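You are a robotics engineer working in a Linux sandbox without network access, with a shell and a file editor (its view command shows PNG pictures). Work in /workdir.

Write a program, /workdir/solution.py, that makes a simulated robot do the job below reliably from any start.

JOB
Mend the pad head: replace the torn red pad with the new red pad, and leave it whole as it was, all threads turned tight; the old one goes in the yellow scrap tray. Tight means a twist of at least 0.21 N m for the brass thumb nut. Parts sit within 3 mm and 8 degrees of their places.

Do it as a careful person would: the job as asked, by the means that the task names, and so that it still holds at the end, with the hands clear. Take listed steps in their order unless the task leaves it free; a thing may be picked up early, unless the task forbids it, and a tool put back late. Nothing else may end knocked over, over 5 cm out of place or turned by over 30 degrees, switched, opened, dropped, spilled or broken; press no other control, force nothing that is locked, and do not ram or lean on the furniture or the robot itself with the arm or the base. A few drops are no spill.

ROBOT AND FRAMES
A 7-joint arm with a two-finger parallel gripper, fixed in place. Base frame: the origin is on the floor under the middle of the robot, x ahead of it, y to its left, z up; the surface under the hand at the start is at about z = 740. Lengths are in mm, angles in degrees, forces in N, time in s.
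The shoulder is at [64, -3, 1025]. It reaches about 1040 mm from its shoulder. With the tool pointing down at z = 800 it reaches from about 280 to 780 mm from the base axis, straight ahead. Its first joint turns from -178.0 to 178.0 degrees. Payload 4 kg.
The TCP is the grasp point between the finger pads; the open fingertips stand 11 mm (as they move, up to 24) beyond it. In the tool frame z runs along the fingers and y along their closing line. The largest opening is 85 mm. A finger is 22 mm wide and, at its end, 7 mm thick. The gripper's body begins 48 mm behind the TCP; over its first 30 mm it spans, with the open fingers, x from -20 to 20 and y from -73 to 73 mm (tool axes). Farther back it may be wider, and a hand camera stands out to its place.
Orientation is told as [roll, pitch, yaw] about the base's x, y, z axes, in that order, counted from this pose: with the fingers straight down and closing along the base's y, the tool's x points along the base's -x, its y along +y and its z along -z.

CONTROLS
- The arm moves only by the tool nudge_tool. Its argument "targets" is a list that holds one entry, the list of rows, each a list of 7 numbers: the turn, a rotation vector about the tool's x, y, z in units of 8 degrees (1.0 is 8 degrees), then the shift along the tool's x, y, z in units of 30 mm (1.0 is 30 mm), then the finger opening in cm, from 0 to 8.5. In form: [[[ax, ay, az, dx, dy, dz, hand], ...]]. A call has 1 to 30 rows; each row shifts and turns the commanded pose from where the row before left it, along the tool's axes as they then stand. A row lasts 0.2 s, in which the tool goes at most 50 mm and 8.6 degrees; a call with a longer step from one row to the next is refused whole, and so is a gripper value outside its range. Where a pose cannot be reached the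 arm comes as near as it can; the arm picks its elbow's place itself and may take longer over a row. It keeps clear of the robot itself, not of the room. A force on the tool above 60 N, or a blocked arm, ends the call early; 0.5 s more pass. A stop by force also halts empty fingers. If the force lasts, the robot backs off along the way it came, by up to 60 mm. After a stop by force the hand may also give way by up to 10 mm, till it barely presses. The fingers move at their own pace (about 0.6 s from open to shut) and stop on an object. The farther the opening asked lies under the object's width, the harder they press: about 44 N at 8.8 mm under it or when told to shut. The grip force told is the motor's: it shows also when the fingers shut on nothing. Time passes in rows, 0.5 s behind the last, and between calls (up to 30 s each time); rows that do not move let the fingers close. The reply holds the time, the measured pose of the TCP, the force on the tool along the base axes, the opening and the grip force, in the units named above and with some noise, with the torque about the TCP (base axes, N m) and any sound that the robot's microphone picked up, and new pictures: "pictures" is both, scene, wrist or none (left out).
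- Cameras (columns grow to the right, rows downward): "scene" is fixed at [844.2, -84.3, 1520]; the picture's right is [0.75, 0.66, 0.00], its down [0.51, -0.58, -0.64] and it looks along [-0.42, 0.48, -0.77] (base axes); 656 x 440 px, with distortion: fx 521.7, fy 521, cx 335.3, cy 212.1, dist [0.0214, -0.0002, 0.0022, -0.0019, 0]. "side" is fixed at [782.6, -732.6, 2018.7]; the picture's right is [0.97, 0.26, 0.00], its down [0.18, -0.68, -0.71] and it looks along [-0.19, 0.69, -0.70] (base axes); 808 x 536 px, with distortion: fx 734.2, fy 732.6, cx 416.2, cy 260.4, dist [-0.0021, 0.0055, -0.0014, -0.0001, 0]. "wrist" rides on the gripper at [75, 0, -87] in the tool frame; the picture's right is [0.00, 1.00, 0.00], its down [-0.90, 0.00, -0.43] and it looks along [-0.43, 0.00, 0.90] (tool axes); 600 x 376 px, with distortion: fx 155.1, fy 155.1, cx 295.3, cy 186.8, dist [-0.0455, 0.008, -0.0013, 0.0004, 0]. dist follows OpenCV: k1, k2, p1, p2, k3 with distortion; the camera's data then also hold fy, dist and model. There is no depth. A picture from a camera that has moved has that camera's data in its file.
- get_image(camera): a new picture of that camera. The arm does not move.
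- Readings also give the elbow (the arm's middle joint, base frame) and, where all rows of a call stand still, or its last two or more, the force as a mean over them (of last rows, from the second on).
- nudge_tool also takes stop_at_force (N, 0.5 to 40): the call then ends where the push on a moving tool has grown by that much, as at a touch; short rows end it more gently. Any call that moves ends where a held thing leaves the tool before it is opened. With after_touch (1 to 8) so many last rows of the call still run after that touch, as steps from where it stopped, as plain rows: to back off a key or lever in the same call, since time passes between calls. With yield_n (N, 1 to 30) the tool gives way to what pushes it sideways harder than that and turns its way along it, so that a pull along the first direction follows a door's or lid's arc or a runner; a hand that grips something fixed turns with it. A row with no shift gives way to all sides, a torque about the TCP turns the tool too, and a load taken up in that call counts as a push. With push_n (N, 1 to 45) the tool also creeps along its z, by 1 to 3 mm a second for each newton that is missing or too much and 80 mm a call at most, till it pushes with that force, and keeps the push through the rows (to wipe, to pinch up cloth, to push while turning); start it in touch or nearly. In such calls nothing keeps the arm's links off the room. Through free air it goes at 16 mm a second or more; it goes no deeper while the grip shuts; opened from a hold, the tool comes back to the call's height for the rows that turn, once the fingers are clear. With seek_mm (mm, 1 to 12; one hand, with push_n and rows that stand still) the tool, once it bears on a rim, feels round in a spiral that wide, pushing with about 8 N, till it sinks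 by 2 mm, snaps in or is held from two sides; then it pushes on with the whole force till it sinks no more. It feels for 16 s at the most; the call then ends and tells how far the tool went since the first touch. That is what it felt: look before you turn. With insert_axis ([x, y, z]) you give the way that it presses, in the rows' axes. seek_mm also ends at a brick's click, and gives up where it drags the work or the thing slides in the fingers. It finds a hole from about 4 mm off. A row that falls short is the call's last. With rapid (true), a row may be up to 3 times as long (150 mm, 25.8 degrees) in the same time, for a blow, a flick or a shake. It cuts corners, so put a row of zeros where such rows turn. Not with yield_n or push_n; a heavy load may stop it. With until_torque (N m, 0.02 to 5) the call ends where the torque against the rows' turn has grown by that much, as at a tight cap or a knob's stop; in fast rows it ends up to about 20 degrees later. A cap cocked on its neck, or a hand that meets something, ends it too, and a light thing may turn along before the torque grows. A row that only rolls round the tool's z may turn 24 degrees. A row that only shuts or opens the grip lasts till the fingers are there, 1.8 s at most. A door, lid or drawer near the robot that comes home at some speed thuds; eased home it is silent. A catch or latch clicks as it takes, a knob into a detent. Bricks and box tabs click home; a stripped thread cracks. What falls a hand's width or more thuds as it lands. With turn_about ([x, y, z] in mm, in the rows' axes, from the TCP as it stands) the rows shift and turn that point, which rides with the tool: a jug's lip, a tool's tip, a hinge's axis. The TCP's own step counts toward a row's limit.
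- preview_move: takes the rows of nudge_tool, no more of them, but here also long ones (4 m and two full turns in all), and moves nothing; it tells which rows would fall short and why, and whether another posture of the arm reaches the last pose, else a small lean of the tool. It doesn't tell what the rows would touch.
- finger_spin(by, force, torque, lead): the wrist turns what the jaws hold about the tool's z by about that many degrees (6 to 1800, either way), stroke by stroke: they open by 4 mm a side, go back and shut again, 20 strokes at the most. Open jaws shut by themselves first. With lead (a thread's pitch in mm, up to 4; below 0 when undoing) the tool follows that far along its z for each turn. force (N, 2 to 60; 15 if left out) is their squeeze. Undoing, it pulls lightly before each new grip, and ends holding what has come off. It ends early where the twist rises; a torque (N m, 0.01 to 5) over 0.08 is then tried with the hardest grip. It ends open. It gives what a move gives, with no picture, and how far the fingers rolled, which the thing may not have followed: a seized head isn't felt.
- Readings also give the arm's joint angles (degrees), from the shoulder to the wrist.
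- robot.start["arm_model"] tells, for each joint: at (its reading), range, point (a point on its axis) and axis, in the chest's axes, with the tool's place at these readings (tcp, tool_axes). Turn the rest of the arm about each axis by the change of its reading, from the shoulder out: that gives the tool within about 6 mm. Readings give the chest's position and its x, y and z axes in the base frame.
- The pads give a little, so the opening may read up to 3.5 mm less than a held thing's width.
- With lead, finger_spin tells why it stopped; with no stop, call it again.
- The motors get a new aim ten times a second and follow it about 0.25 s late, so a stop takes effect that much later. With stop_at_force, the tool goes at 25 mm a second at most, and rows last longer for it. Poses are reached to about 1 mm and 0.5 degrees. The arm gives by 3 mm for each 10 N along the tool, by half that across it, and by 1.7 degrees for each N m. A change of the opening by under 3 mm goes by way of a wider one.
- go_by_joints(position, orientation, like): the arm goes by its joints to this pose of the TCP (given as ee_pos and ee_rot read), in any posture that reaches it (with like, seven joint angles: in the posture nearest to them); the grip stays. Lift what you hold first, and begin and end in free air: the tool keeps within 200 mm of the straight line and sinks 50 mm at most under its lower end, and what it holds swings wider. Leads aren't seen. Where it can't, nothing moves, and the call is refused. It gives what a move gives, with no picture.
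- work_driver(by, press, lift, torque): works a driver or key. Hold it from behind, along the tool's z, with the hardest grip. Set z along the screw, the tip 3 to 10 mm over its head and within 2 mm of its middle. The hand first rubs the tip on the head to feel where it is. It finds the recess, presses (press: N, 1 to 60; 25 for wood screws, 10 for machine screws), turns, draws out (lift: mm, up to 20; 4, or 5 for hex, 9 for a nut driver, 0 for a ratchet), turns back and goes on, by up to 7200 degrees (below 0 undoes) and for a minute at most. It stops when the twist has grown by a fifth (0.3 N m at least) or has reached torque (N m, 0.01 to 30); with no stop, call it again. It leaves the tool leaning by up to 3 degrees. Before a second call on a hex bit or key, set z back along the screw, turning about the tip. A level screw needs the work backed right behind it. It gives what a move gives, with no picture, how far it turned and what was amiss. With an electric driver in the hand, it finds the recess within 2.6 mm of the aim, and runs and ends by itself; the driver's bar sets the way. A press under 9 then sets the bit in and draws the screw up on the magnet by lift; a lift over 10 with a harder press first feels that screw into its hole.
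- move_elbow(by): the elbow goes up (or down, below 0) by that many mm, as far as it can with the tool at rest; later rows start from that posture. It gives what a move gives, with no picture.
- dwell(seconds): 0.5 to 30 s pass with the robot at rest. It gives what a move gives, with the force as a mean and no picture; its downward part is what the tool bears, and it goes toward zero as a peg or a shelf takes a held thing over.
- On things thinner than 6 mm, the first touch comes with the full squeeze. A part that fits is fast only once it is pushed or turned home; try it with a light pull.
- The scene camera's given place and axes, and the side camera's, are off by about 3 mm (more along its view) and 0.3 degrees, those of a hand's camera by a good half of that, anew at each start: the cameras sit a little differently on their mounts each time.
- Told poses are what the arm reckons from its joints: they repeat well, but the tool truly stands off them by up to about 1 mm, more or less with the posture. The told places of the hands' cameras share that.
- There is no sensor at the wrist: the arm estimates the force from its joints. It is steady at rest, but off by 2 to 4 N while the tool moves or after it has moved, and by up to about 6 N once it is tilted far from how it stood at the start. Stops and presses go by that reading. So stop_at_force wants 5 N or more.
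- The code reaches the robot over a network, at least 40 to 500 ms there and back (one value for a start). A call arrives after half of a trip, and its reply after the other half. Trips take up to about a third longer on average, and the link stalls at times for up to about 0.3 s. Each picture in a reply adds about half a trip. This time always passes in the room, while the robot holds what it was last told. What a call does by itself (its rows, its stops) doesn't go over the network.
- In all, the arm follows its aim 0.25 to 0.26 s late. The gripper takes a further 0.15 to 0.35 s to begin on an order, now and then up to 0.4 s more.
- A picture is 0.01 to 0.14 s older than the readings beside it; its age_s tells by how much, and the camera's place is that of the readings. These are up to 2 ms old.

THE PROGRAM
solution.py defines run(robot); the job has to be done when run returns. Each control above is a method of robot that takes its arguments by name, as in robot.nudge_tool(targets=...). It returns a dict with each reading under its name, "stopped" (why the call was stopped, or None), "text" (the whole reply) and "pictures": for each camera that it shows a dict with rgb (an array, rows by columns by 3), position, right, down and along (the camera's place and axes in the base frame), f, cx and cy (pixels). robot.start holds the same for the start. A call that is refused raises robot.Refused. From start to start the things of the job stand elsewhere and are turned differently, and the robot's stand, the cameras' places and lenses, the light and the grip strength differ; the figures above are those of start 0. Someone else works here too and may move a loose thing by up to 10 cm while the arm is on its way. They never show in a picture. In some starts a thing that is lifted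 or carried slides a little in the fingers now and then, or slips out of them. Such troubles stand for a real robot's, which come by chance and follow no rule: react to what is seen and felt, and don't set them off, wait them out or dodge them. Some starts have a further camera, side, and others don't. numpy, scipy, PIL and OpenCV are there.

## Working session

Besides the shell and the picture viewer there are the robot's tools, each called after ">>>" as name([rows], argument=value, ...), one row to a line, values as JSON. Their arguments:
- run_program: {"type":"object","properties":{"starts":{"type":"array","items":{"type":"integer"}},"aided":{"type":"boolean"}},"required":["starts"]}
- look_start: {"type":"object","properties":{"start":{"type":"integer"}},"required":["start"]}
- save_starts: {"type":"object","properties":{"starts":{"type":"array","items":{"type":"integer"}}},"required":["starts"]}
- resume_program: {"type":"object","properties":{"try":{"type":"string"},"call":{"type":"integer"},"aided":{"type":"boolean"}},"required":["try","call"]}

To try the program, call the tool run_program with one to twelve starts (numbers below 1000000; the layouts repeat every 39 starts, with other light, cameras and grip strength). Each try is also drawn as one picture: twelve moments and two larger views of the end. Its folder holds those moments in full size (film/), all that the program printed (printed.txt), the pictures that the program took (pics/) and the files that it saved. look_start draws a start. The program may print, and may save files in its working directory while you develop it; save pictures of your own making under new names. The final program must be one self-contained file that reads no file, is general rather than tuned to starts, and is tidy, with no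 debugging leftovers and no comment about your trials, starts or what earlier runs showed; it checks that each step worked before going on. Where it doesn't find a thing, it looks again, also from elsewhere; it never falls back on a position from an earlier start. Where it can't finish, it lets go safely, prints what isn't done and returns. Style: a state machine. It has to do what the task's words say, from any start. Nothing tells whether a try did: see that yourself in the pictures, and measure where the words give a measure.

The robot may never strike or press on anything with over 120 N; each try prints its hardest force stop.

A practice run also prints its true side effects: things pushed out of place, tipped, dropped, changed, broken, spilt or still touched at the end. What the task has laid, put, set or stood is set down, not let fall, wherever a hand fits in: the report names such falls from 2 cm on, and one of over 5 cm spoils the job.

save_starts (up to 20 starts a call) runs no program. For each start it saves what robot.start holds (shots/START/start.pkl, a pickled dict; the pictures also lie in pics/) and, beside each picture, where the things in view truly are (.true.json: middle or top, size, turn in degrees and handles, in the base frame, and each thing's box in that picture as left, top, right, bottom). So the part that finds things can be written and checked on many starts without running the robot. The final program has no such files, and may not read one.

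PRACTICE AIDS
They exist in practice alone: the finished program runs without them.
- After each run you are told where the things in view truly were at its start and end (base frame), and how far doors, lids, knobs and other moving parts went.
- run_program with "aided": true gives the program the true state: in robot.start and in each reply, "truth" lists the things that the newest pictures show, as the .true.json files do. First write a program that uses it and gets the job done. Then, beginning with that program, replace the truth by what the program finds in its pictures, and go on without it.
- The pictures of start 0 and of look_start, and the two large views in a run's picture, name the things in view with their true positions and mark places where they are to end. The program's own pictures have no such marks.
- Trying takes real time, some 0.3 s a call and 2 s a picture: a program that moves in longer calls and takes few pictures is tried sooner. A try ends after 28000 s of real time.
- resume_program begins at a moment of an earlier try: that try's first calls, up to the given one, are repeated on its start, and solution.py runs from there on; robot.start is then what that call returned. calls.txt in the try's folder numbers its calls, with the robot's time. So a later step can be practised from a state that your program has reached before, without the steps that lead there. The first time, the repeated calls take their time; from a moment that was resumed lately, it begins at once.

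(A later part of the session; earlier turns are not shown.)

>>> run_program(starts=[177,178,179,180,181,182,183,184,185,186,187,188])

```text
start 177: the program ran to its end; ended at 1076 s after 465 calls; force stops 0; side effects: none; picture: runs/040_start177/film.png
truly, at the start (base frame, mm): blue printing pad middle [503.0, 501.0, 783.0], turned -45.0 degrees; new red pad middle [516.0, 598.0, 761.0], turned 144.0 degrees; white printing pad middle [571.0, 433.0, 783.0], turned -45.0 degrees; clamp plate middle [537.0, 467.0, 777.0], turned -45.0 degrees; dust cover middle [537.0, 467.0, 796.0], turned -45.0 degrees; brass thumb nut middle [463.0, 541.0, 788.0], turned -45.0 degrees; brass thumb nut middle [611.0, 393.0, 788.0], turned -45.0 degrees; torn red pad middle [537.0, 467.0, 783.0], turned -45.0 degrees; yellow scrap tray top [732.0, 272.0, 744.0], turned -19.0 degrees; pad head middle [537.0, 467.0, 771.0], turned -45.0 degrees
truly, at the end (base frame, mm): blue printing pad middle [503.0, 500.0, 783.0], turned -45.0 degrees; new red pad middle [538.0, 466.0, 783.0], turned 45.0 degrees; white printing pad middle [571.0, 433.0, 783.0], turned -45.0 degrees; clamp plate middle [538.0, 467.0, 777.0], turned -45.0 degrees; dust cover middle [538.0, 467.0, 796.0], turned -45.0 degrees; brass thumb nut middle [463.0, 541.0, 788.0], turned -34.0 degrees; brass thumb nut middle [611.0, 392.0, 788.0], turned 22.0 degrees; torn red pad middle [731.0, 274.0, 765.0], turned -45.0 degrees; yellow scrap tray top [732.0, 272.0, 744.0], turned -19.0 degrees; pad head middle [537.0, 466.0, 771.0], turned -45.0 degrees; scrap tray middle [732.0, 272.0, 760.0], turned -19.0 degrees; leaflet middle [736.0, 622.0, 873.0], turned -49.0 degrees
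Done: the new pad is in, both nuts are tight, the cover is on, the torn pad is in the tray.

start 178: the program ran to its end; ended at 1340 s after 556 calls; force stops 0; side effects: none; picture: runs/040_start178/film.png
truly, at the start (base frame, mm): blue printing pad middle [503.0, 430.0, 783.0], turned -45.0 degrees; new red pad middle [434.0, 656.0, 761.0], turned -159.0 degrees; white printing pad middle [571.0, 362.0, 783.0], turned -45.0 degrees; clamp plate middle [537.0, 396.0, 777.0], turned -45.0 degrees; dust cover middle [537.0, 396.0, 796.0], turned -45.0 degrees; brass thumb nut middle [463.0, 470.0, 788.0], turned -45.0 degrees; brass thumb nut middle [612.0, 322.0, 788.0], turned -45.0 degrees; torn red pad middle [537.0, 396.0, 783.0], turned -45.0 degrees; yellow scrap tray top [789.0, 221.0, 744.0], turned -22.0 degrees
truly, at the end (base frame, mm): blue printing pad middle [503.0, 430.0, 783.0], turned -45.0 degrees; new red pad middle [537.0, 396.0, 783.0], turned -134.0 degrees; white printing pad middle [571.0, 362.0, 783.0], turned -45.0 degrees; clamp plate middle [537.0, 396.0, 777.0], turned -45.0 degrees; dust cover middle [538.0, 396.0, 796.0], turned -45.0 degrees; brass thumb nut middle [463.0, 470.0, 788.0], turned 154.0 degrees; brass thumb nut middle [611.0, 322.0, 788.0], turned 23.0 degrees; torn red pad middle [783.0, 208.0, 765.0], turned -121.0 degrees; yellow scrap tray top [789.0, 221.0, 744.0], turned -22.0 degrees; pad head middle [537.0, 396.0, 771.0], turned -45.0 degrees; scrap tray middle [789.0, 221.0, 760.0], turned -22.0 degrees
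Done: the new pad is in, both nuts are tight, the cover is on, the torn pad is in the tray.

start 179: the program ran to its end; ended at 940 s after 419 calls; force stops 0; side effects: none; picture: runs/040_start179/film.png
truly, at the start (base frame, mm): blue printing pad middle [433.0, 359.0, 783.0], turned -45.0 degrees; new red pad middle [201.0, 396.0, 761.0], turned -164.0 degrees; white printing pad middle [501.0, 292.0, 783.0], turned -45.0 degrees; clamp plate middle [467.0, 325.0, 777.0], turned -45.0 degrees; dust cover middle [467.0, 325.0, 796.0], turned -45.0 degrees; brass thumb nut middle [392.0, 400.0, 788.0], turned -45.0 degrees; brass thumb nut middle [541.0, 251.0, 788.0], turned -45.0 degrees; torn red pad middle [467.0, 325.0, 783.0], turned -45.0 degrees; yellow scrap tray top [618.0, 93.0, 744.0], turned -16.0 degrees; pad head middle [467.0, 325.0, 771.0], turned -45.0 degrees; scrap tray middle [618.0, 93.0, 760.0], turned -16.0 degrees
truly, at the end (base frame, mm): blue printing pad middle [432.0, 359.0, 783.0], turned -45.0 degrees; new red pad middle [466.0, 326.0, 783.0], turned 135.0 degrees; white printing pad middle [500.0, 292.0, 783.0], turned -45.0 degrees; clamp plate middle [466.0, 325.0, 777.0], turned -45.0 degrees; dust cover middle [467.0, 325.0, 796.0], turned -45.0 degrees; brass thumb nut middle [392.0, 399.0, 788.0], turned -24.0 degrees; brass thumb nut middle [541.0, 251.0, 788.0], turned 37.0 degrees; torn red pad middle [620.0, 89.0, 765.0], turned -45.0 degrees; yellow scrap tray top [618.0, 93.0, 744.0], turned -16.0 degrees; pad head middle [466.0, 325.0, 771.0], turned -45.0 degrees; scrap tray middle [618.0, 93.0, 760.0], turned -16.0 degrees
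Done: the new pad is in, both nuts are tight, the cover is on, the torn pad is in the tray.

start 180: the program ran to its end; ended at 1281 s after 533 calls; force stops 0; side effects: none; picture: runs/040_start180/film.png
truly, at the start (base frame, mm): blue printing pad middle [433.0, 430.0, 783.0], turned -45.0 degrees; new red pad middle [462.0, 206.0, 761.0], turned -34.0 degrees; white printing pad middle [500.0, 362.0, 783.0], turned -45.0 degrees; clamp plate middle [467.0, 396.0, 777.0], turned -45.0 degrees; dust cover middle [467.0, 396.0, 796.0], turned -45.0 degrees; brass thumb nut middle [392.0, 470.0, 788.0], turned -45.0 degrees; brass thumb nut middle [541.0, 322.0, 788.0], turned -45.0 degrees; torn red pad middle [467.0, 396.0, 783.0], turned -45.0 degrees; yellow scrap tray top [658.0, 153.0, 744.0], turned -63.0 degrees
truly, at the end (base frame, mm): blue printing pad middle [432.0, 430.0, 783.0], turned -45.0 degrees; new red pad middle [466.0, 396.0, 783.0], turned -45.0 degrees; white printing pad middle [500.0, 362.0, 783.0], turned -45.0 degrees; clamp plate middle [466.0, 397.0, 777.0], turned -45.0 degrees; dust cover middle [466.0, 396.0, 796.0], turned -45.0 degrees; brass thumb nut middle [392.0, 471.0, 788.0], turned -106.0 degrees; brass thumb nut middle [540.0, 322.0, 788.0], turned 21.0 degrees; torn red pad middle [659.0, 151.0, 765.0], turned -45.0 degrees; yellow scrap tray top [658.0, 153.0, 744.0], turned -63.0 degrees; pad head middle [466.0, 396.0, 771.0], turned -45.0 degrees; scrap tray middle [658.0, 153.0, 760.0], turned -63.0 degrees; leaflet middle [555.0, 633.0, 873.0], turned -45.0 degrees
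Done: the new pad is in, both nuts are tight, the cover is on, the torn pad is in the tray.

start 181: the program ran to its end; ended at 1392 s after 568 calls; force stops 0; side effects: none; picture: runs/040_start181/film.png
truly, at the start (base frame, mm): blue printing pad middle [503.0, 501.0, 783.0], turned -45.0 degrees; new red pad middle [381.0, 456.0, 761.0], turned -16.0 degrees; white printing pad middle [571.0, 433.0, 783.0], turned -45.0 degrees; clamp plate middle [537.0, 467.0, 777.0], turned -45.0 degrees; dust cover middle [537.0, 467.0, 796.0], turned -45.0 degrees; brass thumb nut middle [463.0, 541.0, 788.0], turned -45.0 degrees; brass thumb nut middle [611.0, 393.0, 788.0], turned -45.0 degrees; torn red pad middle [537.0, 467.0, 783.0], turned -45.0 degrees; yellow scrap tray top [690.0, 253.0, 744.0], turned -65.0 degrees; pad head middle [537.0, 467.0, 771.0], turned -45.0 degrees; scrap tray middle [690.0, 253.0, 760.0], turned -65.0 degrees
truly, at the end (base frame, mm): blue printing pad middle [503.0, 501.0, 783.0], turned -45.0 degrees; new red pad middle [537.0, 466.0, 783.0], turned -135.0 degrees; white printing pad middle [571.0, 433.0, 783.0], turned -45.0 degrees; clamp plate middle [537.0, 467.0, 777.0], turned -45.0 degrees; dust cover middle [537.0, 467.0, 796.0], turned -45.0 degrees; brass thumb nut middle [463.0, 541.0, 788.0], turned -55.0 degrees; brass thumb nut middle [612.0, 393.0, 788.0], turned 38.0 degrees; torn red pad middle [687.0, 255.0, 765.0], turned -45.0 degrees; yellow scrap tray top [690.0, 253.0, 744.0], turned -65.0 degrees; pad head middle [537.0, 467.0, 771.0], turned -45.0 degrees; scrap tray middle [690.0, 253.0, 760.0], turned -65.0 degrees; leaflet middle [770.0, 601.0, 873.0], turned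 -25.0 degrees
Done: the new pad is in, both nuts are tight, the cover is on, the torn pad is in the tray.

start 182: the program ran to its end; ended at 1139 s after 438 calls; force stops 0; side effects: none; picture: runs/040_start182/film.png
truly, at the start (base frame, mm): blue printing pad middle [433.0, 572.0, 783.0], turned -45.0 degrees; new red pad middle [249.0, 675.0, 761.0], turned -90.0 degrees; white printing pad middle [500.0, 504.0, 783.0], turned -45.0 degrees; clamp plate middle [466.0, 538.0, 777.0], turned -45.0 degrees; dust cover middle [466.0, 538.0, 796.0], turned -45.0 degrees; brass thumb nut middle [392.0, 612.0, 788.0], turned -45.0 degrees; brass thumb nut middle [541.0, 463.0, 788.0], turned -45.0 degrees; torn red pad middle [466.0, 538.0, 783.0], turned -45.0 degrees; yellow scrap tray top [711.0, 447.0, 744.0], turned -36.0 degrees; pad head middle [466.0, 538.0, 771.0], turned -45.0 degrees
truly, at the end (base frame, mm): blue printing pad middle [432.0, 572.0, 783.0], turned -45.0 degrees; new red pad middle [466.0, 537.0, 783.0], turned -45.0 degrees; white printing pad middle [500.0, 504.0, 783.0], turned -45.0 degrees; clamp plate middle [466.0, 538.0, 777.0], turned -45.0 degrees; dust cover middle [466.0, 538.0, 796.0], turned -45.0 degrees; brass thumb nut middle [392.0, 612.0, 788.0], turned -25.0 degrees; brass thumb nut middle [540.0, 463.0, 788.0], turned -24.0 degrees; torn red pad middle [706.0, 431.0, 765.0], turned -122.0 degrees; yellow scrap tray top [711.0, 447.0, 744.0], turned -36.0 degrees; pad head middle [466.0, 538.0, 771.0], turned -45.0 degrees; leaflet middle [516.0, 796.0, 873.0], turned -27.0 degrees; scrap tray middle [711.0, 447.0, 760.0], turned -36.0 degrees
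Done: the new pad is in, both nuts are tight, the cover is on, the torn pad is in the tray.

start 183: the program ran to its end; ended at 1070 s after 428 calls; force stops 0; side effects: none; picture: runs/040_start183/film.png
truly, at the start (base frame, mm): blue printing pad middle [433.0, 501.0, 783.0], turned -45.0 degrees; new red pad middle [282.0, 468.0, 761.0], turned -8.0 degrees; white printing pad middle [500.0, 433.0, 783.0], turned -45.0 degrees; clamp plate middle [467.0, 467.0, 777.0], turned -45.0 degrees; dust cover middle [467.0, 467.0, 796.0], turned -45.0 degrees; brass thumb nut middle [392.0, 541.0, 788.0], turned -45.0 degrees; brass thumb nut middle [541.0, 393.0, 788.0], turned -45.0 degrees; torn red pad middle [467.0, 467.0, 783.0], turned -45.0 degrees; yellow scrap tray top [698.0, 348.0, 744.0], turned -9.0 degrees
truly, at the end (base frame, mm): blue printing pad middle [432.0, 501.0, 783.0], turned -45.0 degrees; new red pad middle [466.0, 467.0, 783.0], turned -46.0 degrees; white printing pad middle [500.0, 433.0, 783.0], turned -45.0 degrees; clamp plate middle [466.0, 467.0, 777.0], turned -45.0 degrees; dust cover middle [466.0, 467.0, 796.0], turned -45.0 degrees; brass thumb nut middle [392.0, 541.0, 788.0], turned -37.0 degrees; brass thumb nut middle [540.0, 393.0, 788.0], turned 35.0 degrees; torn red pad middle [702.0, 346.0, 765.0], turned -30.0 degrees; yellow scrap tray top [698.0, 348.0, 744.0], turned -9.0 degrees; pad head middle [466.0, 467.0, 771.0], turned -45.0 degrees; scrap tray middle [698.0, 348.0, 760.0], turned -9.0 degrees
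Done: the new pad is in, both nuts are tight, the cover is on, the torn pad is in the tray.

start 184: the program ran to its end; ended at 1030 s after 441 calls; force stops 0; side effects: none; picture: runs/040_start184/film.png
truly, at the start (base frame, mm): blue printing pad middle [539.0, 465.0, 783.0], turned -45.0 degrees; new red pad middle [395.0, 580.0, 761.0], turned 13.0 degrees; white printing pad middle [607.0, 398.0, 783.0], turned -45.0 degrees; clamp plate middle [573.0, 432.0, 777.0], turned -45.0 degrees; dust cover middle [573.0, 432.0, 796.0], turned -45.0 degrees; brass thumb nut middle [498.0, 506.0, 788.0], turned -45.0 degrees; brass thumb nut middle [647.0, 357.0, 788.0], turned -45.0 degrees; torn red pad middle [573.0, 432.0, 783.0], turned -45.0 degrees; yellow scrap tray top [680.0, 213.0, 744.0], turned -55.0 degrees; scrap tray middle [680.0, 213.0, 760.0], turned -55.0 degrees
truly, at the end (base frame, mm): blue printing pad middle [539.0, 465.0, 783.0], turned -45.0 degrees; new red pad middle [573.0, 431.0, 783.0], turned -46.0 degrees; white printing pad middle [606.0, 398.0, 783.0], turned -45.0 degrees; clamp plate middle [573.0, 431.0, 777.0], turned -45.0 degrees; dust cover middle [573.0, 431.0, 796.0], turned -45.0 degrees; brass thumb nut middle [498.0, 505.0, 788.0], turned -37.0 degrees; brass thumb nut middle [647.0, 357.0, 788.0], turned 49.0 degrees; torn red pad middle [676.0, 217.0, 765.0], turned -45.0 degrees; yellow scrap tray top [680.0, 213.0, 744.0], turned -55.0 degrees; pad head middle [573.0, 431.0, 771.0], turned -45.0 degrees; scrap tray middle [680.0, 213.0, 760.0], turned -55.0 degrees; leaflet middle [712.0, 586.0, 873.0], turned -48.0 degrees
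Done: the new pad is in, both nuts are tight, the cover is on, the torn pad is in the tray.

start 185: the program ran to its end; ended at 1117 s after 514 calls; force stops 0; side effects: none; picture: runs/040_start185/film.png
truly, at the start (base frame, mm): blue printing pad middle [433.0, 501.0, 783.0], turned -45.0 degrees; new red pad middle [148.0, 611.0, 761.0], turned 12.0 degrees; white printing pad middle [500.0, 433.0, 783.0], turned -45.0 degrees; clamp plate middle [467.0, 467.0, 777.0], turned -45.0 degrees; dust cover middle [467.0, 467.0, 796.0], turned -45.0 degrees; brass thumb nut middle [392.0, 541.0, 788.0], turned -45.0 degrees; brass thumb nut middle [541.0, 393.0, 788.0], turned -45.0 degrees; torn red pad middle [467.0, 467.0, 783.0], turned -45.0 degrees; yellow scrap tray top [592.0, 213.0, 744.0], turned -37.0 degrees; pad head middle [467.0, 467.0, 771.0], turned -45.0 degrees; scrap tray middle [592.0, 213.0, 760.0], turned -37.0 degrees
truly, at the end (base frame, mm): blue printing pad middle [432.0, 501.0, 783.0], turned -45.0 degrees; new red pad middle [467.0, 467.0, 783.0], turned -45.0 degrees; white printing pad middle [500.0, 434.0, 783.0], turned -45.0 degrees; clamp plate middle [466.0, 467.0, 777.0], turned -45.0 degrees; dust cover middle [467.0, 467.0, 796.0], turned -45.0 degrees; brass thumb nut middle [392.0, 541.0, 788.0], turned -24.0 degrees; brass thumb nut middle [541.0, 393.0, 788.0], turned 64.0 degrees; torn red pad middle [593.0, 210.0, 765.0], turned -36.0 degrees; yellow scrap tray top [592.0, 213.0, 744.0], turned -37.0 degrees; pad head middle [466.0, 467.0, 771.0], turned -45.0 degrees; scrap tray middle [592.0, 213.0, 760.0], turned -37.0 degrees
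Done: the new pad is in, both nuts are tight, the cover is on, the torn pad is in the tray.

start 186: the program ran to its end; ended at 1163 s after 461 calls; force stops 0; side effects: none; picture: runs/040_start186/film.png
truly, at the start (base frame, mm): blue printing pad middle [397.0, 465.0, 783.0], turned -45.0 degrees; new red pad middle [338.0, 323.0, 761.0], turned -43.0 degrees; white printing pad middle [465.0, 397.0, 783.0], turned -45.0 degrees; clamp plate middle [431.0, 431.0, 777.0], turned -45.0 degrees; dust cover middle [431.0, 431.0, 796.0], turned -45.0 degrees; brass thumb nut middle [357.0, 506.0, 788.0], turned -45.0 degrees; brass thumb nut middle [506.0, 357.0, 788.0], turned -45.0 degrees; torn red pad middle [431.0, 431.0, 783.0], turned -45.0 degrees; yellow scrap tray top [446.0, 253.0, 744.0], turned -41.0 degrees; pad head middle [431.0, 431.0, 771.0], turned -45.0 degrees; scrap tray middle [446.0, 253.0, 760.0], turned -41.0 degrees
truly, at the end (base frame, mm): blue printing pad middle [398.0, 465.0, 783.0], turned -45.0 degrees; new red pad middle [432.0, 431.0, 783.0], turned -45.0 degrees; white printing pad middle [466.0, 397.0, 783.0], turned -45.0 degrees; clamp plate middle [432.0, 431.0, 777.0], turned -45.0 degrees; dust cover middle [432.0, 432.0, 796.0], turned -45.0 degrees; brass thumb nut middle [358.0, 506.0, 788.0], turned 13.0 degrees; brass thumb nut middle [506.0, 357.0, 788.0], turned 18.0 degrees; torn red pad middle [445.0, 256.0, 765.0], turned -45.0 degrees; yellow scrap tray top [446.0, 253.0, 744.0], turned -41.0 degrees; scrap tray middle [446.0, 253.0, 760.0], turned -41.0 degrees; pad head middle [432.0, 431.0, 771.0], turned -45.0 degrees; leaflet middle [620.0, 567.0, 873.0], turned -26.0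 degrees
Done: the new pad is in, both nuts are tight, the cover is on, the torn pad is in the tray.

start 187: the program ran to its end; ended at 1147 s after 426 calls; force stops 0; side effects: none; picture: runs/040_start187/film.png
truly, at the start (base frame, mm): blue printing pad middle [503.0, 501.0, 783.0], turned -45.0 degrees; new red pad middle [327.0, 762.0, 761.0], turned -171.0 degrees; white printing pad middle [571.0, 433.0, 783.0], turned -45.0 degrees; clamp plate middle [537.0, 467.0, 777.0], turned -45.0 degrees; dust cover middle [537.0, 467.0, 796.0], turned -45.0 degrees; brass thumb nut middle [463.0, 541.0, 788.0], turned -45.0 degrees; brass thumb nut middle [611.0, 393.0, 788.0], turned -45.0 degrees; torn red pad middle [537.0, 467.0, 783.0], turned -45.0 degrees; yellow scrap tray top [669.0, 272.0, 744.0], turned -55.0 degrees
truly, at the end (base frame, mm): blue printing pad middle [504.0, 501.0, 783.0], turned -45.0 degrees; new red pad middle [538.0, 467.0, 783.0], turned -135.0 degrees; white printing pad middle [571.0, 433.0, 783.0], turned -45.0 degrees; clamp plate middle [537.0, 467.0, 777.0], turned -45.0 degrees; dust cover middle [537.0, 467.0, 796.0], turned -45.0 degrees; brass thumb nut middle [463.0, 541.0, 788.0], turned -36.0 degrees; brass thumb nut middle [612.0, 392.0, 788.0], turned 26.0 degrees; torn red pad middle [668.0, 270.0, 765.0], turned -45.0 degrees; yellow scrap tray top [669.0, 272.0, 744.0], turned -55.0 degrees; pad head middle [537.0, 467.0, 771.0], turned -45.0 degrees; scrap tray middle [669.0, 272.0, 760.0], turned -55.0 degrees; leaflet middle [711.0, 665.0, 873.0], turned -30.0 degrees
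Done: the new pad is in, both nuts are tight, the cover is on, the torn pad is in the tray.

start 188: the program ran to its end; ended at 1127 s after 483 calls; force stops 0; side effects: none; picture: runs/040_start188/film.png
truly, at the start (base frame, mm): blue printing pad middle [539.0, 465.0, 783.0], turned -45.0 degrees; new red pad middle [388.0, 476.0, 761.0], turned -14.0 degrees; white printing pad middle [607.0, 397.0, 783.0], turned -45.0 degrees; clamp plate middle [573.0, 431.0, 777.0], turned -45.0 degrees; dust cover middle [573.0, 431.0, 796.0], turned -45.0 degrees; brass thumb nut middle [499.0, 506.0, 788.0], turned -45.0 degrees; brass thumb nut middle [647.0, 357.0, 788.0], turned -45.0 degrees; torn red pad middle [573.0, 431.0, 783.0], turned -45.0 degrees; yellow scrap tray top [774.0, 244.0, 744.0], turned -72.0 degrees; pad head middle [573.0, 431.0, 771.0], turned -45.0 degrees; scrap tray middle [774.0, 244.0, 760.0], turned -72.0 degrees
truly, at the end (base frame, mm): blue printing pad middle [539.0, 466.0, 783.0], turned -45.0 degrees; new red pad middle [573.0, 432.0, 783.0], turned -45.0 degrees; white printing pad middle [607.0, 398.0, 783.0], turned -45.0 degrees; clamp plate middle [573.0, 432.0, 777.0], turned -45.0 degrees; dust cover middle [574.0, 432.0, 796.0], turned -45.0 degrees; brass thumb nut middle [498.0, 506.0, 788.0], turned -24.0 degrees; brass thumb nut middle [647.0, 358.0, 788.0], turned -103.0 degrees; torn red pad middle [770.0, 244.0, 765.0], turned -115.0 degrees; yellow scrap tray top [774.0, 244.0, 744.0], turned -72.0 degrees; pad head middle [573.0, 432.0, 771.0], turned -45.0 degrees; scrap tray middle [774.0, 244.0, 760.0], turned -72.0 degrees; leaflet middle [646.0, 691.0, 873.0], turned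 -38.0 degrees
Done: the new pad is in, both nuts are tight, the cover is on, the torn pad is in the tray.
```

```bash
cd /workdir; sed -n 1,560p solution.py
```

```text
"""Mend the pad head: swap its torn red pad for the new one and close it up again.

Lengths are in mm, angles in degrees and forces in N. A pose is a 4x4 matrix in the base
frame. A thing's own frame lies in the middle of its underside, z up and x along its length.
The hand's frame lies at the TCP, z toward the wrist and y along the closing line.
"""
import contextlib
import copy
import enum
import functools
import itertools
from dataclasses import dataclass

import cv2
import numpy as np
from scipy.ndimage import maximum_filter1d
from scipy.optimize import least_squares
from scipy.spatial.transform import Rotation


# ---------------------------------------------------------------- geometry

def frame(x=0.0, y=0.0, z=0.0, yaw=0.0, pitch=0.0, roll=0.0):
    pose = np.eye(4)
    pose[:3, :3] = Rotation.from_euler("ZYX", [yaw, pitch, roll], degrees=True).as_matrix()
    pose[:3, 3] = x, y, z
    return pose


def motion(steps):
    """Poses for steps given as shift and rotation vector (..., 6)."""
    steps = np.asarray(steps, float)
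    poses = np.tile(np.eye(4), steps.shape[:-1] + (1, 1))
    poses[..., :3, :3] = Rotation.from_rotvec(steps[..., 3:], degrees=True).as_matrix()
    poses[..., :3, 3] = steps[..., :3]
    return poses


def step_between(start, end):
    """Shift and rotation vector that lead from one pose to another, in the first one's axes."""
    step = inverse(start) @ end
    return np.r_[step[:3, 3], Rotation.from_matrix(step[:3, :3]).as_rotvec(degrees=True)]


def inverse(pose):
    return np.linalg.inv(pose)


def place(pose, points):
    return np.asarray(points) @ np.swapaxes(pose[..., :3, :3], -1, -2) + pose[..., None, :3, 3]


def shifted(pose, shift):
    moved = pose.copy()
    moved[:3, 3] += shift
    return moved


def raised(pose, height):
    return shifted(pose, (0, 0, height))


def distance(first, second):
    return float(np.linalg.norm(first[:3, 3] - second[:3, 3]))


def wrap(angle):
    return (angle + 180) % 360 - 180


def bearing(vector):
    return float(np.degrees(np.arctan2(vector[1], vector[0])))


def tilt_of(pose):
    return float(np.degrees(np.arccos(np.clip(pose[2, 2], -1, 1))))


def yaw_of(pose):
    """The turn about the vertical that is left when the tilt is taken out."""
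    return float(np.degrees(np.arctan2(pose[1, 0] - pose[0, 1], pose[0, 0] + pose[1, 1])))


def levelled(pose, z=None):
    return frame(pose[0, 3], pose[1, 3], pose[2, 3] if z is None else z, yaw_of(pose))


def spots_round(centre, radius, spacing=8.0):
    """A grid of places (x, y) within a circle."""
    ticks = np.arange(-radius, radius + 1, spacing)
    grid = np.array(list(itertools.product(ticks, ticks)))
    return grid[np.linalg.norm(grid, axis=1) <= radius] + centre[:2]


def block(length, width, bottom, top, x=0.0, y=0.0):
    return np.array(list(itertools.product((x - length / 2, x + length / 2),
                                           (y - width / 2, y + width / 2), (bottom, top))), float)


def lathe(profile, x=0.0, y=0.0):
    """Points on a round body whose profile is given as (diameter, height) pairs."""
    angles = np.linspace(0, 2 * np.pi, 24, endpoint=False)
    return np.array([(x + diameter / 2 * np.cos(angle), y + diameter / 2 * np.sin(angle), z)
                     for diameter, z in profile for angle in angles])


def shell(points, spacing):
    """Points spread over the faces of the box that bounds the given points."""
    low, high = points.min(0), points.max(0)
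    ticks = [np.linspace(a, b, int(np.ceil((b - a) / spacing)) + 1) for a, b in zip(low, high)]
    grid = np.array(list(itertools.product(*ticks)))
    return grid[((grid == low) | (grid == high)).any(1)]


# ---------------------------------------------------------------- the things of the job

GREEN, RED, YELLOW, BLUE, PALE, OTHER, UNSEEN = range(7)
BRIGHT, DARK = (1, 0, 0), (-1, 0, 0)
REDDISH, BLUISH, DARK_BLUE, NOT_BLUE = (1, -1, 0), (-1, 0, 1), (-1, -1, 1.4), (1, 0, -1)

TABLE_GUESS = 740.0
STUDS = (-105.0, 105.0)
POCKETS = (-48.0, 0.0, 48.0)
PAD_SEAT, PLATE_SEAT, PLATE_TOP, THREAD_START = 22.0, 31.0, 40.0, 48.0
LEAD = 1.25


@dataclass
class Patch:
    """A convex body of one colour; other colours in `also` may show on or before it.

    A shiny body may glare white instead.
    """
    points: np.ndarray
    colour: int
    also: tuple = ()
    weight: float = 1.0
    shiny: bool = False


@dataclass
class Outline:
    """A convex body that stands out in a mix of R, G and B; without one it only hides others.

    With a `side` of 1 it shows only from above, with -1 only from below. Where it is brighter
    than `sheer`, what is round it may be brighter still.
    """
    points: np.ndarray
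    mix: tuple = None
    side: int = 0
    sheer: float = np.inf


@dataclass
class Grip:
    """A way to hold a part: its width there, the heights on it that the fingertips go to from above
    and from below, how far the fingers are told to close beyond that width, and the turns, the
    shifts along the part and the pitches at which it can be had.

    On their way there the fingers stand wider by one of the `spares`. A hand that `leans` toward
    one finger reaches farther. A `sideways` grip spans the part's height.
    """
    width: float
    tips: tuple
    squeeze: float
    spins: range
    alongs: tuple = (0,)
    pitches: tuple = range(-170, 181, 10)
    leans: tuple = (0,)
    spares: tuple = (18, 10)
    sideways: bool = False


@dataclass
class Shape:
    """How a thing looks, the boxes that it fills, and how it is handled.

    The first grip is the one to fit it with, and `entry` is how far it sinks into its place.
    `rests` are the tilts at which it lies still on the table, and `steepest` is the most that it
    tilts when it leans on something. On its side it shows its `profile`. Edges that lie close
    together can make it seem shifted by up to `blur`.
    """
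    patches: list
    outlines: list
    bodies: list
    grips: tuple = ()
    symmetry: int = 2
    entry: float = 3.0
    rests: tuple = (0,)
    steepest: float = 180.0
    profile: tuple = ()
    blur: float = 0.0


ANY_WAY, FOUR_WAYS, ACROSS, ALONG = range(0, 360, 15), range(0, 360, 90), range(0, 360, 180), range(90, 360, 180)

DOME = lathe([(32.3, 9), (33.3, 20), (32.6, 26), (28.5, 32), (21.6, 37), (14.5, 40.5), (5, 42.8)])
PAD = Shape(
    patches=[Patch(DOME, RED, weight=2), Patch(block(42, 42, 8, 9), PALE, (RED,))],
    outlines=[Outline(DOME, REDDISH), Outline(block(41.6, 41.6, 9, 9), BRIGHT, side=1)],
    profile=(Outline(DOME, REDDISH), Outline(block(41.6, 41.6, 0, 9), BRIGHT, sheer=0)),
    bodies=[block(42, 42, 0, 9), block(32, 32, 9, 30), block(22, 22, 30, 43)],
    grips=(Grip(42, (3.7, 12), 7, FOUR_WAYS), Grip(33.5, (12.5,), 5, ANY_WAY, pitches=range(-70, 71, 10)),
           Grip(43, (-7,), 6, FOUR_WAYS, pitches=range(-40, 41, 10), sideways=True)),
    symmetry=4, rests=(0, 105), steepest=145)

NUT = Shape(
    patches=[Patch(lathe([(30, 8), (30, 16)]), YELLOW, (PALE,), shiny=True)],
    outlines=[Outline(lathe([(29.7, 16)]), BRIGHT, side=1), Outline(lathe([(8.5, 16)]), DARK, side=1),
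              Outline(lathe([(29.7, 4)]), BRIGHT, side=-1), Outline(lathe([(9, 0)]), DARK, side=-1)],
    profile=(Outline(lathe([(29.7, 4), (29.7, 16)]), NOT_BLUE), Outline(lathe([(22, 0), (22, 4)]), NOT_BLUE)),
    bodies=[lathe([(22, 0), (29.5, 4), (29.5, 16)])],
    grips=(Grip(30, (3.5, 13), 9, ANY_WAY), Grip(16, (-5,), 9, ANY_WAY, pitches=(0,), sideways=True)),
    symmetry=24, entry=5, rests=(0, 90, 180), blur=1.2)

BOSS_ENDS = np.array([[[(side * x, y, 10.5) for x in np.arange(69, 78, 0.5)] for y in range(-22, 23)]
                      for side in (-1, 1)])
PLATE = Shape(
    patches=[Patch(block(55, 56, 0, 9, x), BLUE, (PALE,)) for x in (-95.5, 95.5)]
    + [Patch(block(136, 10, 3, 12, y=y), BLUE, (PALE,), 0.5) for y in (-23, 23)],
    outlines=[outline for side, face, boss in ((1, 8.7, 12), (-1, 0.3, 0)) for outline in (
        Outline(block(246.8, 56.5, face, face), BLUISH, side),
        *(Outline(lathe([(9.5, face)], x), NOT_BLUE, side) for x in STUDS),
        *(Outline(lathe([(36.4, boss)], x), NOT_BLUE, side) for x in POCKETS))],
    profile=(Outline(block(246.4, 56.4, 0, 9.5), DARK_BLUE),),
    bodies=[block(246, 56, 0, 9), block(146, 51, 9, 12)],
    grips=(Grip(56, (1.5, 10), 8, ACROSS, (0, -37, 37, -74, 74), pitches=(*range(-70, 71, 10), 180)),
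           Grip(19, (1.5, 10), 9, ALONG, (-24, 24), pitches=(*range(-20, 21, 10), -170, 170, 180)),
           Grip(9, (0,), 9, ACROSS, (-85, 85), pitches=(0,), spares=(75,), sideways=True)),
    entry=22, steepest=90)

LID = block(149.2, 55.4, 31.8, 31.8)
COVER = Shape(
    patches=[Patch(block(150, 56, 28, 32), PALE, (OTHER,))],
    outlines=[Outline(LID, BRIGHT, sheer=150)],
    profile=(Outline(block(149.4, 55.4, 0, 31.8), BRIGHT, sheer=150),),
    bodies=[block(150, 56, 0, 32)],
    grips=(*(Grip(56, tips, 5.5, ACROSS, (0, -22, 22, -45, 45)) for tips in ((12, 20), (20, 12))),
           Grip(59, (13, 19), 8.5, ACROSS, (0, -45, 45), pitches=(0, 180), leans=range(-16, 17, 4), spares=(14, 8)),
           Grip(64, (7,), 8, ACROSS, (0, -45, 45), pitches=(0,), leans=(-36, -27, 27, 36), spares=(14, 8)),
           Grip(33, (12,), 6.5, ACROSS, (0, -45, 45), pitches=(0,), leans=range(-16, 17, 4), sideways=True)),
    rests=(0, 90, 180), blur=1.9)

FIXTURE = Shape(
    patches=[Patch(block(292, 84, 12, 14), PALE, (BLUE, YELLOW, RED, OTHER), weight=2),
             Patch(block(246, 56, 14, 28), BLUE)],
    outlines=[Outline(block(292, 84.1, 13.6, 13.6), BRIGHT)]
    + [Outline(lathe([(8, 16)], x, y), DARK) for x in (-136, 136) for y in (-30, 30)],
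    bodies=[block(292, 84, 0, 14), block(246, 56, 14, 25)]
    + [block(side, side, 25, top, x) for x in STUDS for side, top in ((20, 31), (8, 53))])

HEAD = Shape(
    patches=[Patch(lathe([(30, 50), (30, 56)], x), YELLOW, (PALE,)) for x in STUDS]
    + [Patch(block(48, 56, 31, 40, x), BLUE, (YELLOW, PALE)) for x in (-99, 99)] + FIXTURE.patches[:1],
    outlines=FIXTURE.outlines + [Outline(block(246, 56, 14, 40)), Outline(block(150, 56, 40, 72))]
    + [Outline(face.points + (x, 0, PLATE_TOP), face.mix) for x in STUDS for face in NUT.outlines[:2]],
    bodies=FIXTURE.bodies)

TRAY_FLOOR = 4.0
TRAY = Shape(
    patches=[Patch(np.vstack([block(128, 98, 0, 0), block(152, 92, 38, 38), block(122, 122, 38, 38)]),
                   YELLOW)],
    outlines=[],
    bodies=[block(16, 112, 0, 41, x=x) for x in (-69, 69)]
    + [block(142, 16, 0, 41, y=y) for y in (-54, 54)])

SHEET = place(frame(z=4, roll=60), block(420, 300, 0, 0, y=150))
LEAFLET = Shape(
    patches=[Patch(SHEET, PALE, (BLUE, YELLOW, RED))],
    outlines=[Outline(SHEET, BRIGHT)],
    bodies=[block(424, 156 - 0.57 * z, z, z + 12, y=78 + 0.285 * z) for z in range(0, 265, 12)],
    symmetry=1)


class Thing:
    """A thing on the table: where it is, where it belongs and where it may be put by."""

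    def __init__(self, name, shape, pose):
        self.name, self.shape, self.pose = name, shape, pose
        self.seat, self.spot = pose, None
        self.skin = np.vstack([shell(body, 12) for body in shape.bodies])
        self.height = self.skin[:, 2].max()
        self.is_round = shape.symmetry > 2

    def gap_to(self, points, pose=None):
        """The least distance of the points from the thing; below zero if one is inside."""
        local = place(inverse(self.pose if pose is None else pose), points)[:, None]
        beyond = np.maximum(np.min(self.shape.bodies, 1) - local, local - np.max(self.shape.bodies, 1))
        return float((np.linalg.norm(np.maximum(beyond, 0), axis=-1) + np.minimum(beyond.max(-1), 0)).min())

    def twin_near(self, pose, other):
        """Of all poses that look like the given one, the one that points most like the other."""
        twins = [pose @ frame(yaw=yaw) for yaw in np.arange(0, 360, 360 / self.shape.symmetry)]
        return max(twins, key=lambda twin: np.diag(twin[:3, :3].T @ other[:3, :3]) @ (2, 1, 1))

    def is_seated(self, pose):
        return distance(pose, self.seat) < 2 and tilt_of(pose) < 3

    def upturned(self, pose):
        return pose @ frame(z=self.height, roll=180)

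    def stood_up(self):
        """The pose that it takes when it is tipped upright on its lower long edge."""
        side = np.sign(self.pose[2, 1])
        edge = frame(y=-side * self.skin[:, 1].max())
        slope = -np.degrees(np.arcsin(self.pose[2, 0]))
        foot = frame(*(self.pose @ edge)[:3, 3], bearing(self.pose[:, 0]), slope, 90 * side)
        return foot @ inverse(edge @ frame(z=self.height / 3))

    def standoff(self, hand):
        """The step back along its axis from which a hand can rise without touching the thing."""
        local = place(inverse(hand) @ self.pose, self.skin)
        step = frame(z=local[np.abs(local[:, 0]) < 40, 2].max(initial=-20) + 35)
        while min(self.gap_to(place(raised(hand @ step, rise), hand_skin(30))) for rise in range(0, 150, 15)) < 8:
            step = step @ frame(z=10)
        return step


def finger_reach(opening):
    """How far the fingertips stand beyond the TCP."""
    return float(np.interp(opening, [0, 30, 42, 56, 70, 85], [24, 23.4, 22.3, 19.8, 16.2, 11]))


def finger_blocks(opening):
    tip = -finger_reach(opening)
    return [block(length, outer - inner, tip + bottom, tip + top, y=side * (opening + inner + outer) / 2)
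            for side in (-1, 1)
            for length, inner, outer, bottom, top in ((22, 0, 7.5, 0, 6), (22, 0, 14.5, 6, 38),
                                                      (28, 8, 33, 39, 62))]


def hand_blocks(opening):
    """Boxes round the fingers, the gripper's body, the wrist and the cameras on them."""
    return finger_blocks(opening) + [
        block(40, 146, 48, 80), block(76, 100, 80, 150), block(92, 92, 150, 330),
        block(36, 40, 70, 115, x=-76), block(42, 44, 65, 115, x=51), block(40, 92, 145, 185, x=-58)]


@functools.cache
def hand_skin(opening):
    return np.vstack([shell(body, 11 if body[0, 2] < 45 else 22) for body in hand_blocks(opening)])


# ---------------------------------------------------------------- seeing

def is_green(rgb):
    red, green, blue = np.moveaxis(rgb, -1, 0)
    return (green > 1.13 * red) & (green > 1.05 * blue) & (green > 22)


def white_balance(rgb):
    """Gains that give the table top the same green in every camera."""
    rgb = rgb.astype(np.float32)
    table = rgb[is_green(rgb) & (rgb[..., 1] > 30)]
    return np.array([49, 71, 50]) / np.median(table, axis=0) if len(table) > 500 else np.ones(3)


def colour_classes(raw, gains):
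    raw = cv2.GaussianBlur(raw, (0, 0), 0.6)
    rgb = raw * gains
    red, green, blue = np.moveaxis(np.where(raw.max(-1, keepdims=True) > 250, raw, rgb), -1, 0)
    glare = raw[..., 0] > 245
    return np.select(
        [is_green(rgb),
         (red > 1.7 * green) & (red > 1.7 * blue) & (red > 35),
         (blue < np.where(glare, 0.82, 0.62) * np.minimum(red, green)) & (red > 40),
         (red < 0.66 * blue) & (blue > 45),
         rgb.max(-1) < 62,
         blue > 0.79 * red],
        [GREEN, RED, YELLOW, BLUE, UNSEEN, PALE], OTHER).astype(np.uint8)


def sample(image, pixels):
    """The image's values at pixels of any array shape; zero outside of it."""
    flat = np.clip(pixels.reshape(-1, 2), -9, 9999).astype(np.float32)
    grid = np.resize(flat, (len(flat) // 1024 + 1, 1024, 2))
    values = cv2.remap(image, grid, None, cv2.INTER_LINEAR)
    return values.ravel()[:len(flat)].reshape(pixels.shape[:-1])


class View:
    """One picture, freed of distortion, with its camera and the colour class of each pixel."""

    def __init__(self, picture, gains):
        self.focal = np.array([picture["f"], picture.get("fy", picture["f"])])
        self.centre = np.array([picture["cx"], picture["cy"]]) - 0.5
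        matrix = np.vstack([np.column_stack([np.diag(self.focal), self.centre]), (0, 0, 1)])
        raw = np.asarray(picture["rgb"], np.float32)
        maps = cv2.initUndistortRectifyMap(matrix, np.array(picture.get("dist", [0.0] * 5)), None,
                                           matrix, raw.shape[1::-1], cv2.CV_32FC1)
        raw = cv2.remap(raw, *maps, cv2.INTER_CUBIC)
        self.rgb = (raw * gains).astype(np.float32)
        self.classes = colour_classes(raw, gains)
        self.hidden = np.zeros(self.classes.shape, np.uint8)
        self.camera = np.eye(4)
        self.camera[:3] = np.column_stack([picture[k] for k in ("right", "down", "along", "position")])

    def corrected(self, correction):
        view = copy.copy(self)
        view.camera = self.camera @ correction
        return view

    def project(self, points):
        local = (points - self.camera[:3, 3]) @ self.camera[:3, :3]
        return self.centre + self.focal * local[..., :2] / np.maximum(local[..., 2:], 5.0)

    def paint(self, image, points, value):
        hull = cv2.convexHull(np.round(self.project(points) * 8).astype(np.int32))
        cv2.fillConvexPoly(image, hull, value, shift=3)

    def hide(self, points):
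        self.paint(self.hidden, points, 1)
        self.paint(self.classes, points, UNSEEN)

    def shows(self, points):
        """The share of the points that lie in the picture and not behind the robot."""
        return float(sample(np.float32(self.classes != UNSEEN), self.project(points)).mean())


def dimmest(views, points):
    """How bright the darkest part of a face is, over all views that show its points."""
    values = np.concatenate([sample(view.rgb[..., 0] * (view.hidden == 0), view.project(points)) for view in views])
    return np.percentile(np.r_[values[values > 0], 0], 10)


def shows_line(views, strips):
    """Whether a fine line runs along the strips of points; without enough views of them it is taken to."""
    contrasts = []
    for view, strip in itertools.product(views, strips):
        shade = sample(view.rgb.sum(-1) * (view.hidden == 0), view.project(strip))
        if shade.min() > 0:
            shade = np.log(shade + 10)
            contrasts.append(np.abs(np.median(shade[:, :-6] - 2 * shade[:, 3:-3] + shade[:, 6:], axis=0)).max())
    return len(contrasts) < 4 or np.percentile(contrasts, 85) > 0.024


class Finder:
    """Rates poses of a shape by the colours that it would cover, and searches for the best.

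    Pixels that the known other things account for neither count for a pose nor against it.
    """

    COMPASS = np.array([np.cos(np.radians(np.arange(7, 360, 22.5))),
                        np.sin(np.radians(np.arange(7, 360, 22.5)))])
    RINGS, SHARES, HALO = np.array([0.35, 0.68, 0.92]), np.array([0.28, 0.38, 0.34]), 1.12

    def __init__(self, shape, views, others, table):
        self.shape, self.views, self.table = shape, views, table
        self.size = np.ptp(np.vstack(shape.bodies)[:, 0])
        self.random = np.random.default_rng(0)
        self.evidence = []
        for view in views:
            expected = np.full_like(view.classes, UNSEEN)
            drawn = [(place(thing.pose, patch.points), patch.colour)
                     for thing in others for patch in thing.shape.patches]
            for points, colour in sorted(drawn, key=lambda item: item[0][:, 2].max()):
                view.paint(expected, points, colour)
            self.evidence.append([self._weigh(view, expected, patch) for patch in shape.patches])

    @staticmethod
    def _weigh(view, expected, patch):
        def vacant(*colours):
            return cv2.dilate(np.uint8(np.isin(expected, colours)), np.ones((3, 3), np.uint8)) == 0

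        own = (view.classes == patch.colour) & vacant(patch.colour)
        wrong = ~np.isin(view.classes, (patch.colour, UNSEEN, *patch.also))
        if patch.shiny:
            own |= (view.rgb[..., :2].min(-1) > 180) & (view.classes != UNSEEN) & vacant(YELLOW, PALE, RED)
        return cv2.GaussianBlur(np.float32(np.select([own, wrong], [1, -1])), (0, 0), 0.8)

    def rate(self, poses):
        """About 1 where the shape fills an area of its colours, 0 or less where it doesn't."""
        total = np.zeros(len(poses))
        for view, maps in zip(self.views, self.evidence):
            for patch, evidence in zip(self.shape.patches, maps):
                points = place(poses, patch.points)
                extremes = (view.project(points) @ self.COMPASS).argmax(1)
                middle = points.mean(1, keepdims=True)
                first = np.take_along_axis(points, extremes[..., None], 1) - middle
                second = np.roll(first, -1, axis=1)
                areas = np.linalg.norm(np.cross(first, second), axis=-1) + 1e-6
                rim = np.stack([first + (second - first) * share for share in (0.12, 0.5, 0.88)])
                inside = sum(share * sample(evidence, view.project(middle + ring * rim))
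                             for ring, share in zip(self.RINGS, self.SHARES))
                beyond = np.maximum(sample(evidence, view.project(middle + self.HALO * rim)), 0)
                total += patch.weight * ((inside - 0.6 * beyond).mean(0) * areas).sum(1) / areas.sum(1)
        return total / (len(self.views) * sum(patch.weight for patch in self.shape.patches))

    def quality(self, pose):
        """The rating of a pose, counted over those views that can show it."""
        points = place(pose, np.vstack([ring * patch.points + (1 - ring) * patch.points.mean(0)
                                        for patch in self.shape.patches for ring in self.RINGS]))
        shown = sum(view.shows(points) for view in self.views)
        return float(self.rate(pose[None])[0]) * len(self.views) / max(shown, 0.4 * len(self.views))

    def _possible(self, poses):
        lowest = place(poses, np.vstack(self.shape.bodies))[..., 2].min(1)
        return poses[(lowest > self.table - 7) & (poses[:, 2, 2] >= np.cos(np.radians(self.shape.steepest)))]

    def polish(self, poses, tumbled=False):
        """Improves on the given poses by ever smaller random steps."""
        pivot = frame(*np.vstack(self.shape.bodies).mean(0))
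        shift = 5 + self.size / 15
        spread = np.array([shift, shift, 4, 9, 9, 12] if tumbled else [shift, shift, 0, 0, 0, 12])
        for shrink in 0.78 ** np.arange(12):
            steps = self.random.normal(size=(200, 6)) * spread * shrink * self.random.random((200, 1))
            parents = poses[self.random.integers(len(poses), size=200)]
            children = parents @ pivot @ motion(2 * steps) @ inverse(pivot)
            poses = np.concatenate([poses, self._possible(children)])
            poses = poses[np.argsort(-self.rate(poses))[:10]]
        return poses[0]

    def search(self, spots, tumbled=False, yaws=(-180, 180)):
        """The best pose over the given spots (x, y): upright on the table, or lying anyhow."""
        key = self.shape.patches[0].points.mean(0)
        heights = np.arange(8, 90, 14) if tumbled else key[2:]
        anchors = np.vstack([np.column_stack([spots, np.full(len(spots), self.table + height)])
                             for height in heights])
        votes = sum(sample(maps[0], view.project(anchors)) for view, maps in zip(self.views, self.evidence))
        odds = np.maximum(votes, 1e-3) ** 2
        anchors = self.random.choice(anchors, 5000, p=odds / odds.sum())
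        poses = motion(np.outer(self.random.uniform(*yaws, len(anchors)), [0, 0, 0, 0, 0, 1]))
        if tumbled:
            leans = self.random.choice([4, 25, 90], (len(poses), 6))
            poses = poses @ motion(self.random.normal(size=(len(poses), 6)) * leans * [0, 0, 0, 1, 1, 0])
        poses[:, :3, 3] = anchors - poses[:, :3, :3] @ key
        poses = self._possible(poses)
        poses = poses[np.argsort(-self.rate(poses))]
        found = []
        while len(poses) and len(found) < 4:
            near = np.linalg.norm(poses[:, :3, 3] - poses[0, :3, 3], axis=1) < 30 + self.size / 8
            found.append(self.polish(poses[near][:10], tumbled))
            poses = poses[~near]
        return found[int(self.rate(np.array(found)).argmax())]


def outline_points(view, shape, pose):
    """For each outline, its visible points in the shape's frame and their normals in the picture."""
    eye_height = (inverse(pose) @ view.camera)[2, 3]
    facing = [outline for outline in shape.outlines if outline.side * (eye_height - outline.points[0, 2]) >= 0]
    lying = shape.profile if abs(pose[2, 2]) < 0.77 else ()
    for outline in lying or facing or shape.outlines:
        if outline.mix is None:
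            continue
        world = place(pose, outline.points)
        covered = view.hidden.copy()
        for other in lying or facing:
            solid = other is not outline and np.ptp(other.points[:, 2]) > 0
            if solid and (lying or place(pose, other.points)[:, 2].mean() > world[:, 2].mean()):
                view.paint(covered, place(pose, other.points), 1)
        covered[[0, -1]] = covered[:, [0, -1]] = 1
        clear = np.float32(cv2.dilate(covered, np.ones((5, 5), np.uint8)) == 0)
        pixels = view.project(world)
        ring = cv2.convexHull(np.float32(pixels), returnPoints=False)[:, 0]
        ring = np.r_[ring, ring[0]]
        sides = np.diff(pixels[ring], axis=0)
        lengths = np.linalg.norm(sides, axis=1) + 1e-9
        marks = np.r_[0, np.cumsum(lengths)]
        stations = np.linspace(0, marks[-1], int(np.clip(marks[-1] / 2, 12, 160)), endpoint=False)
        side = np.searchsorted(marks, stations, side="right") - 1
```

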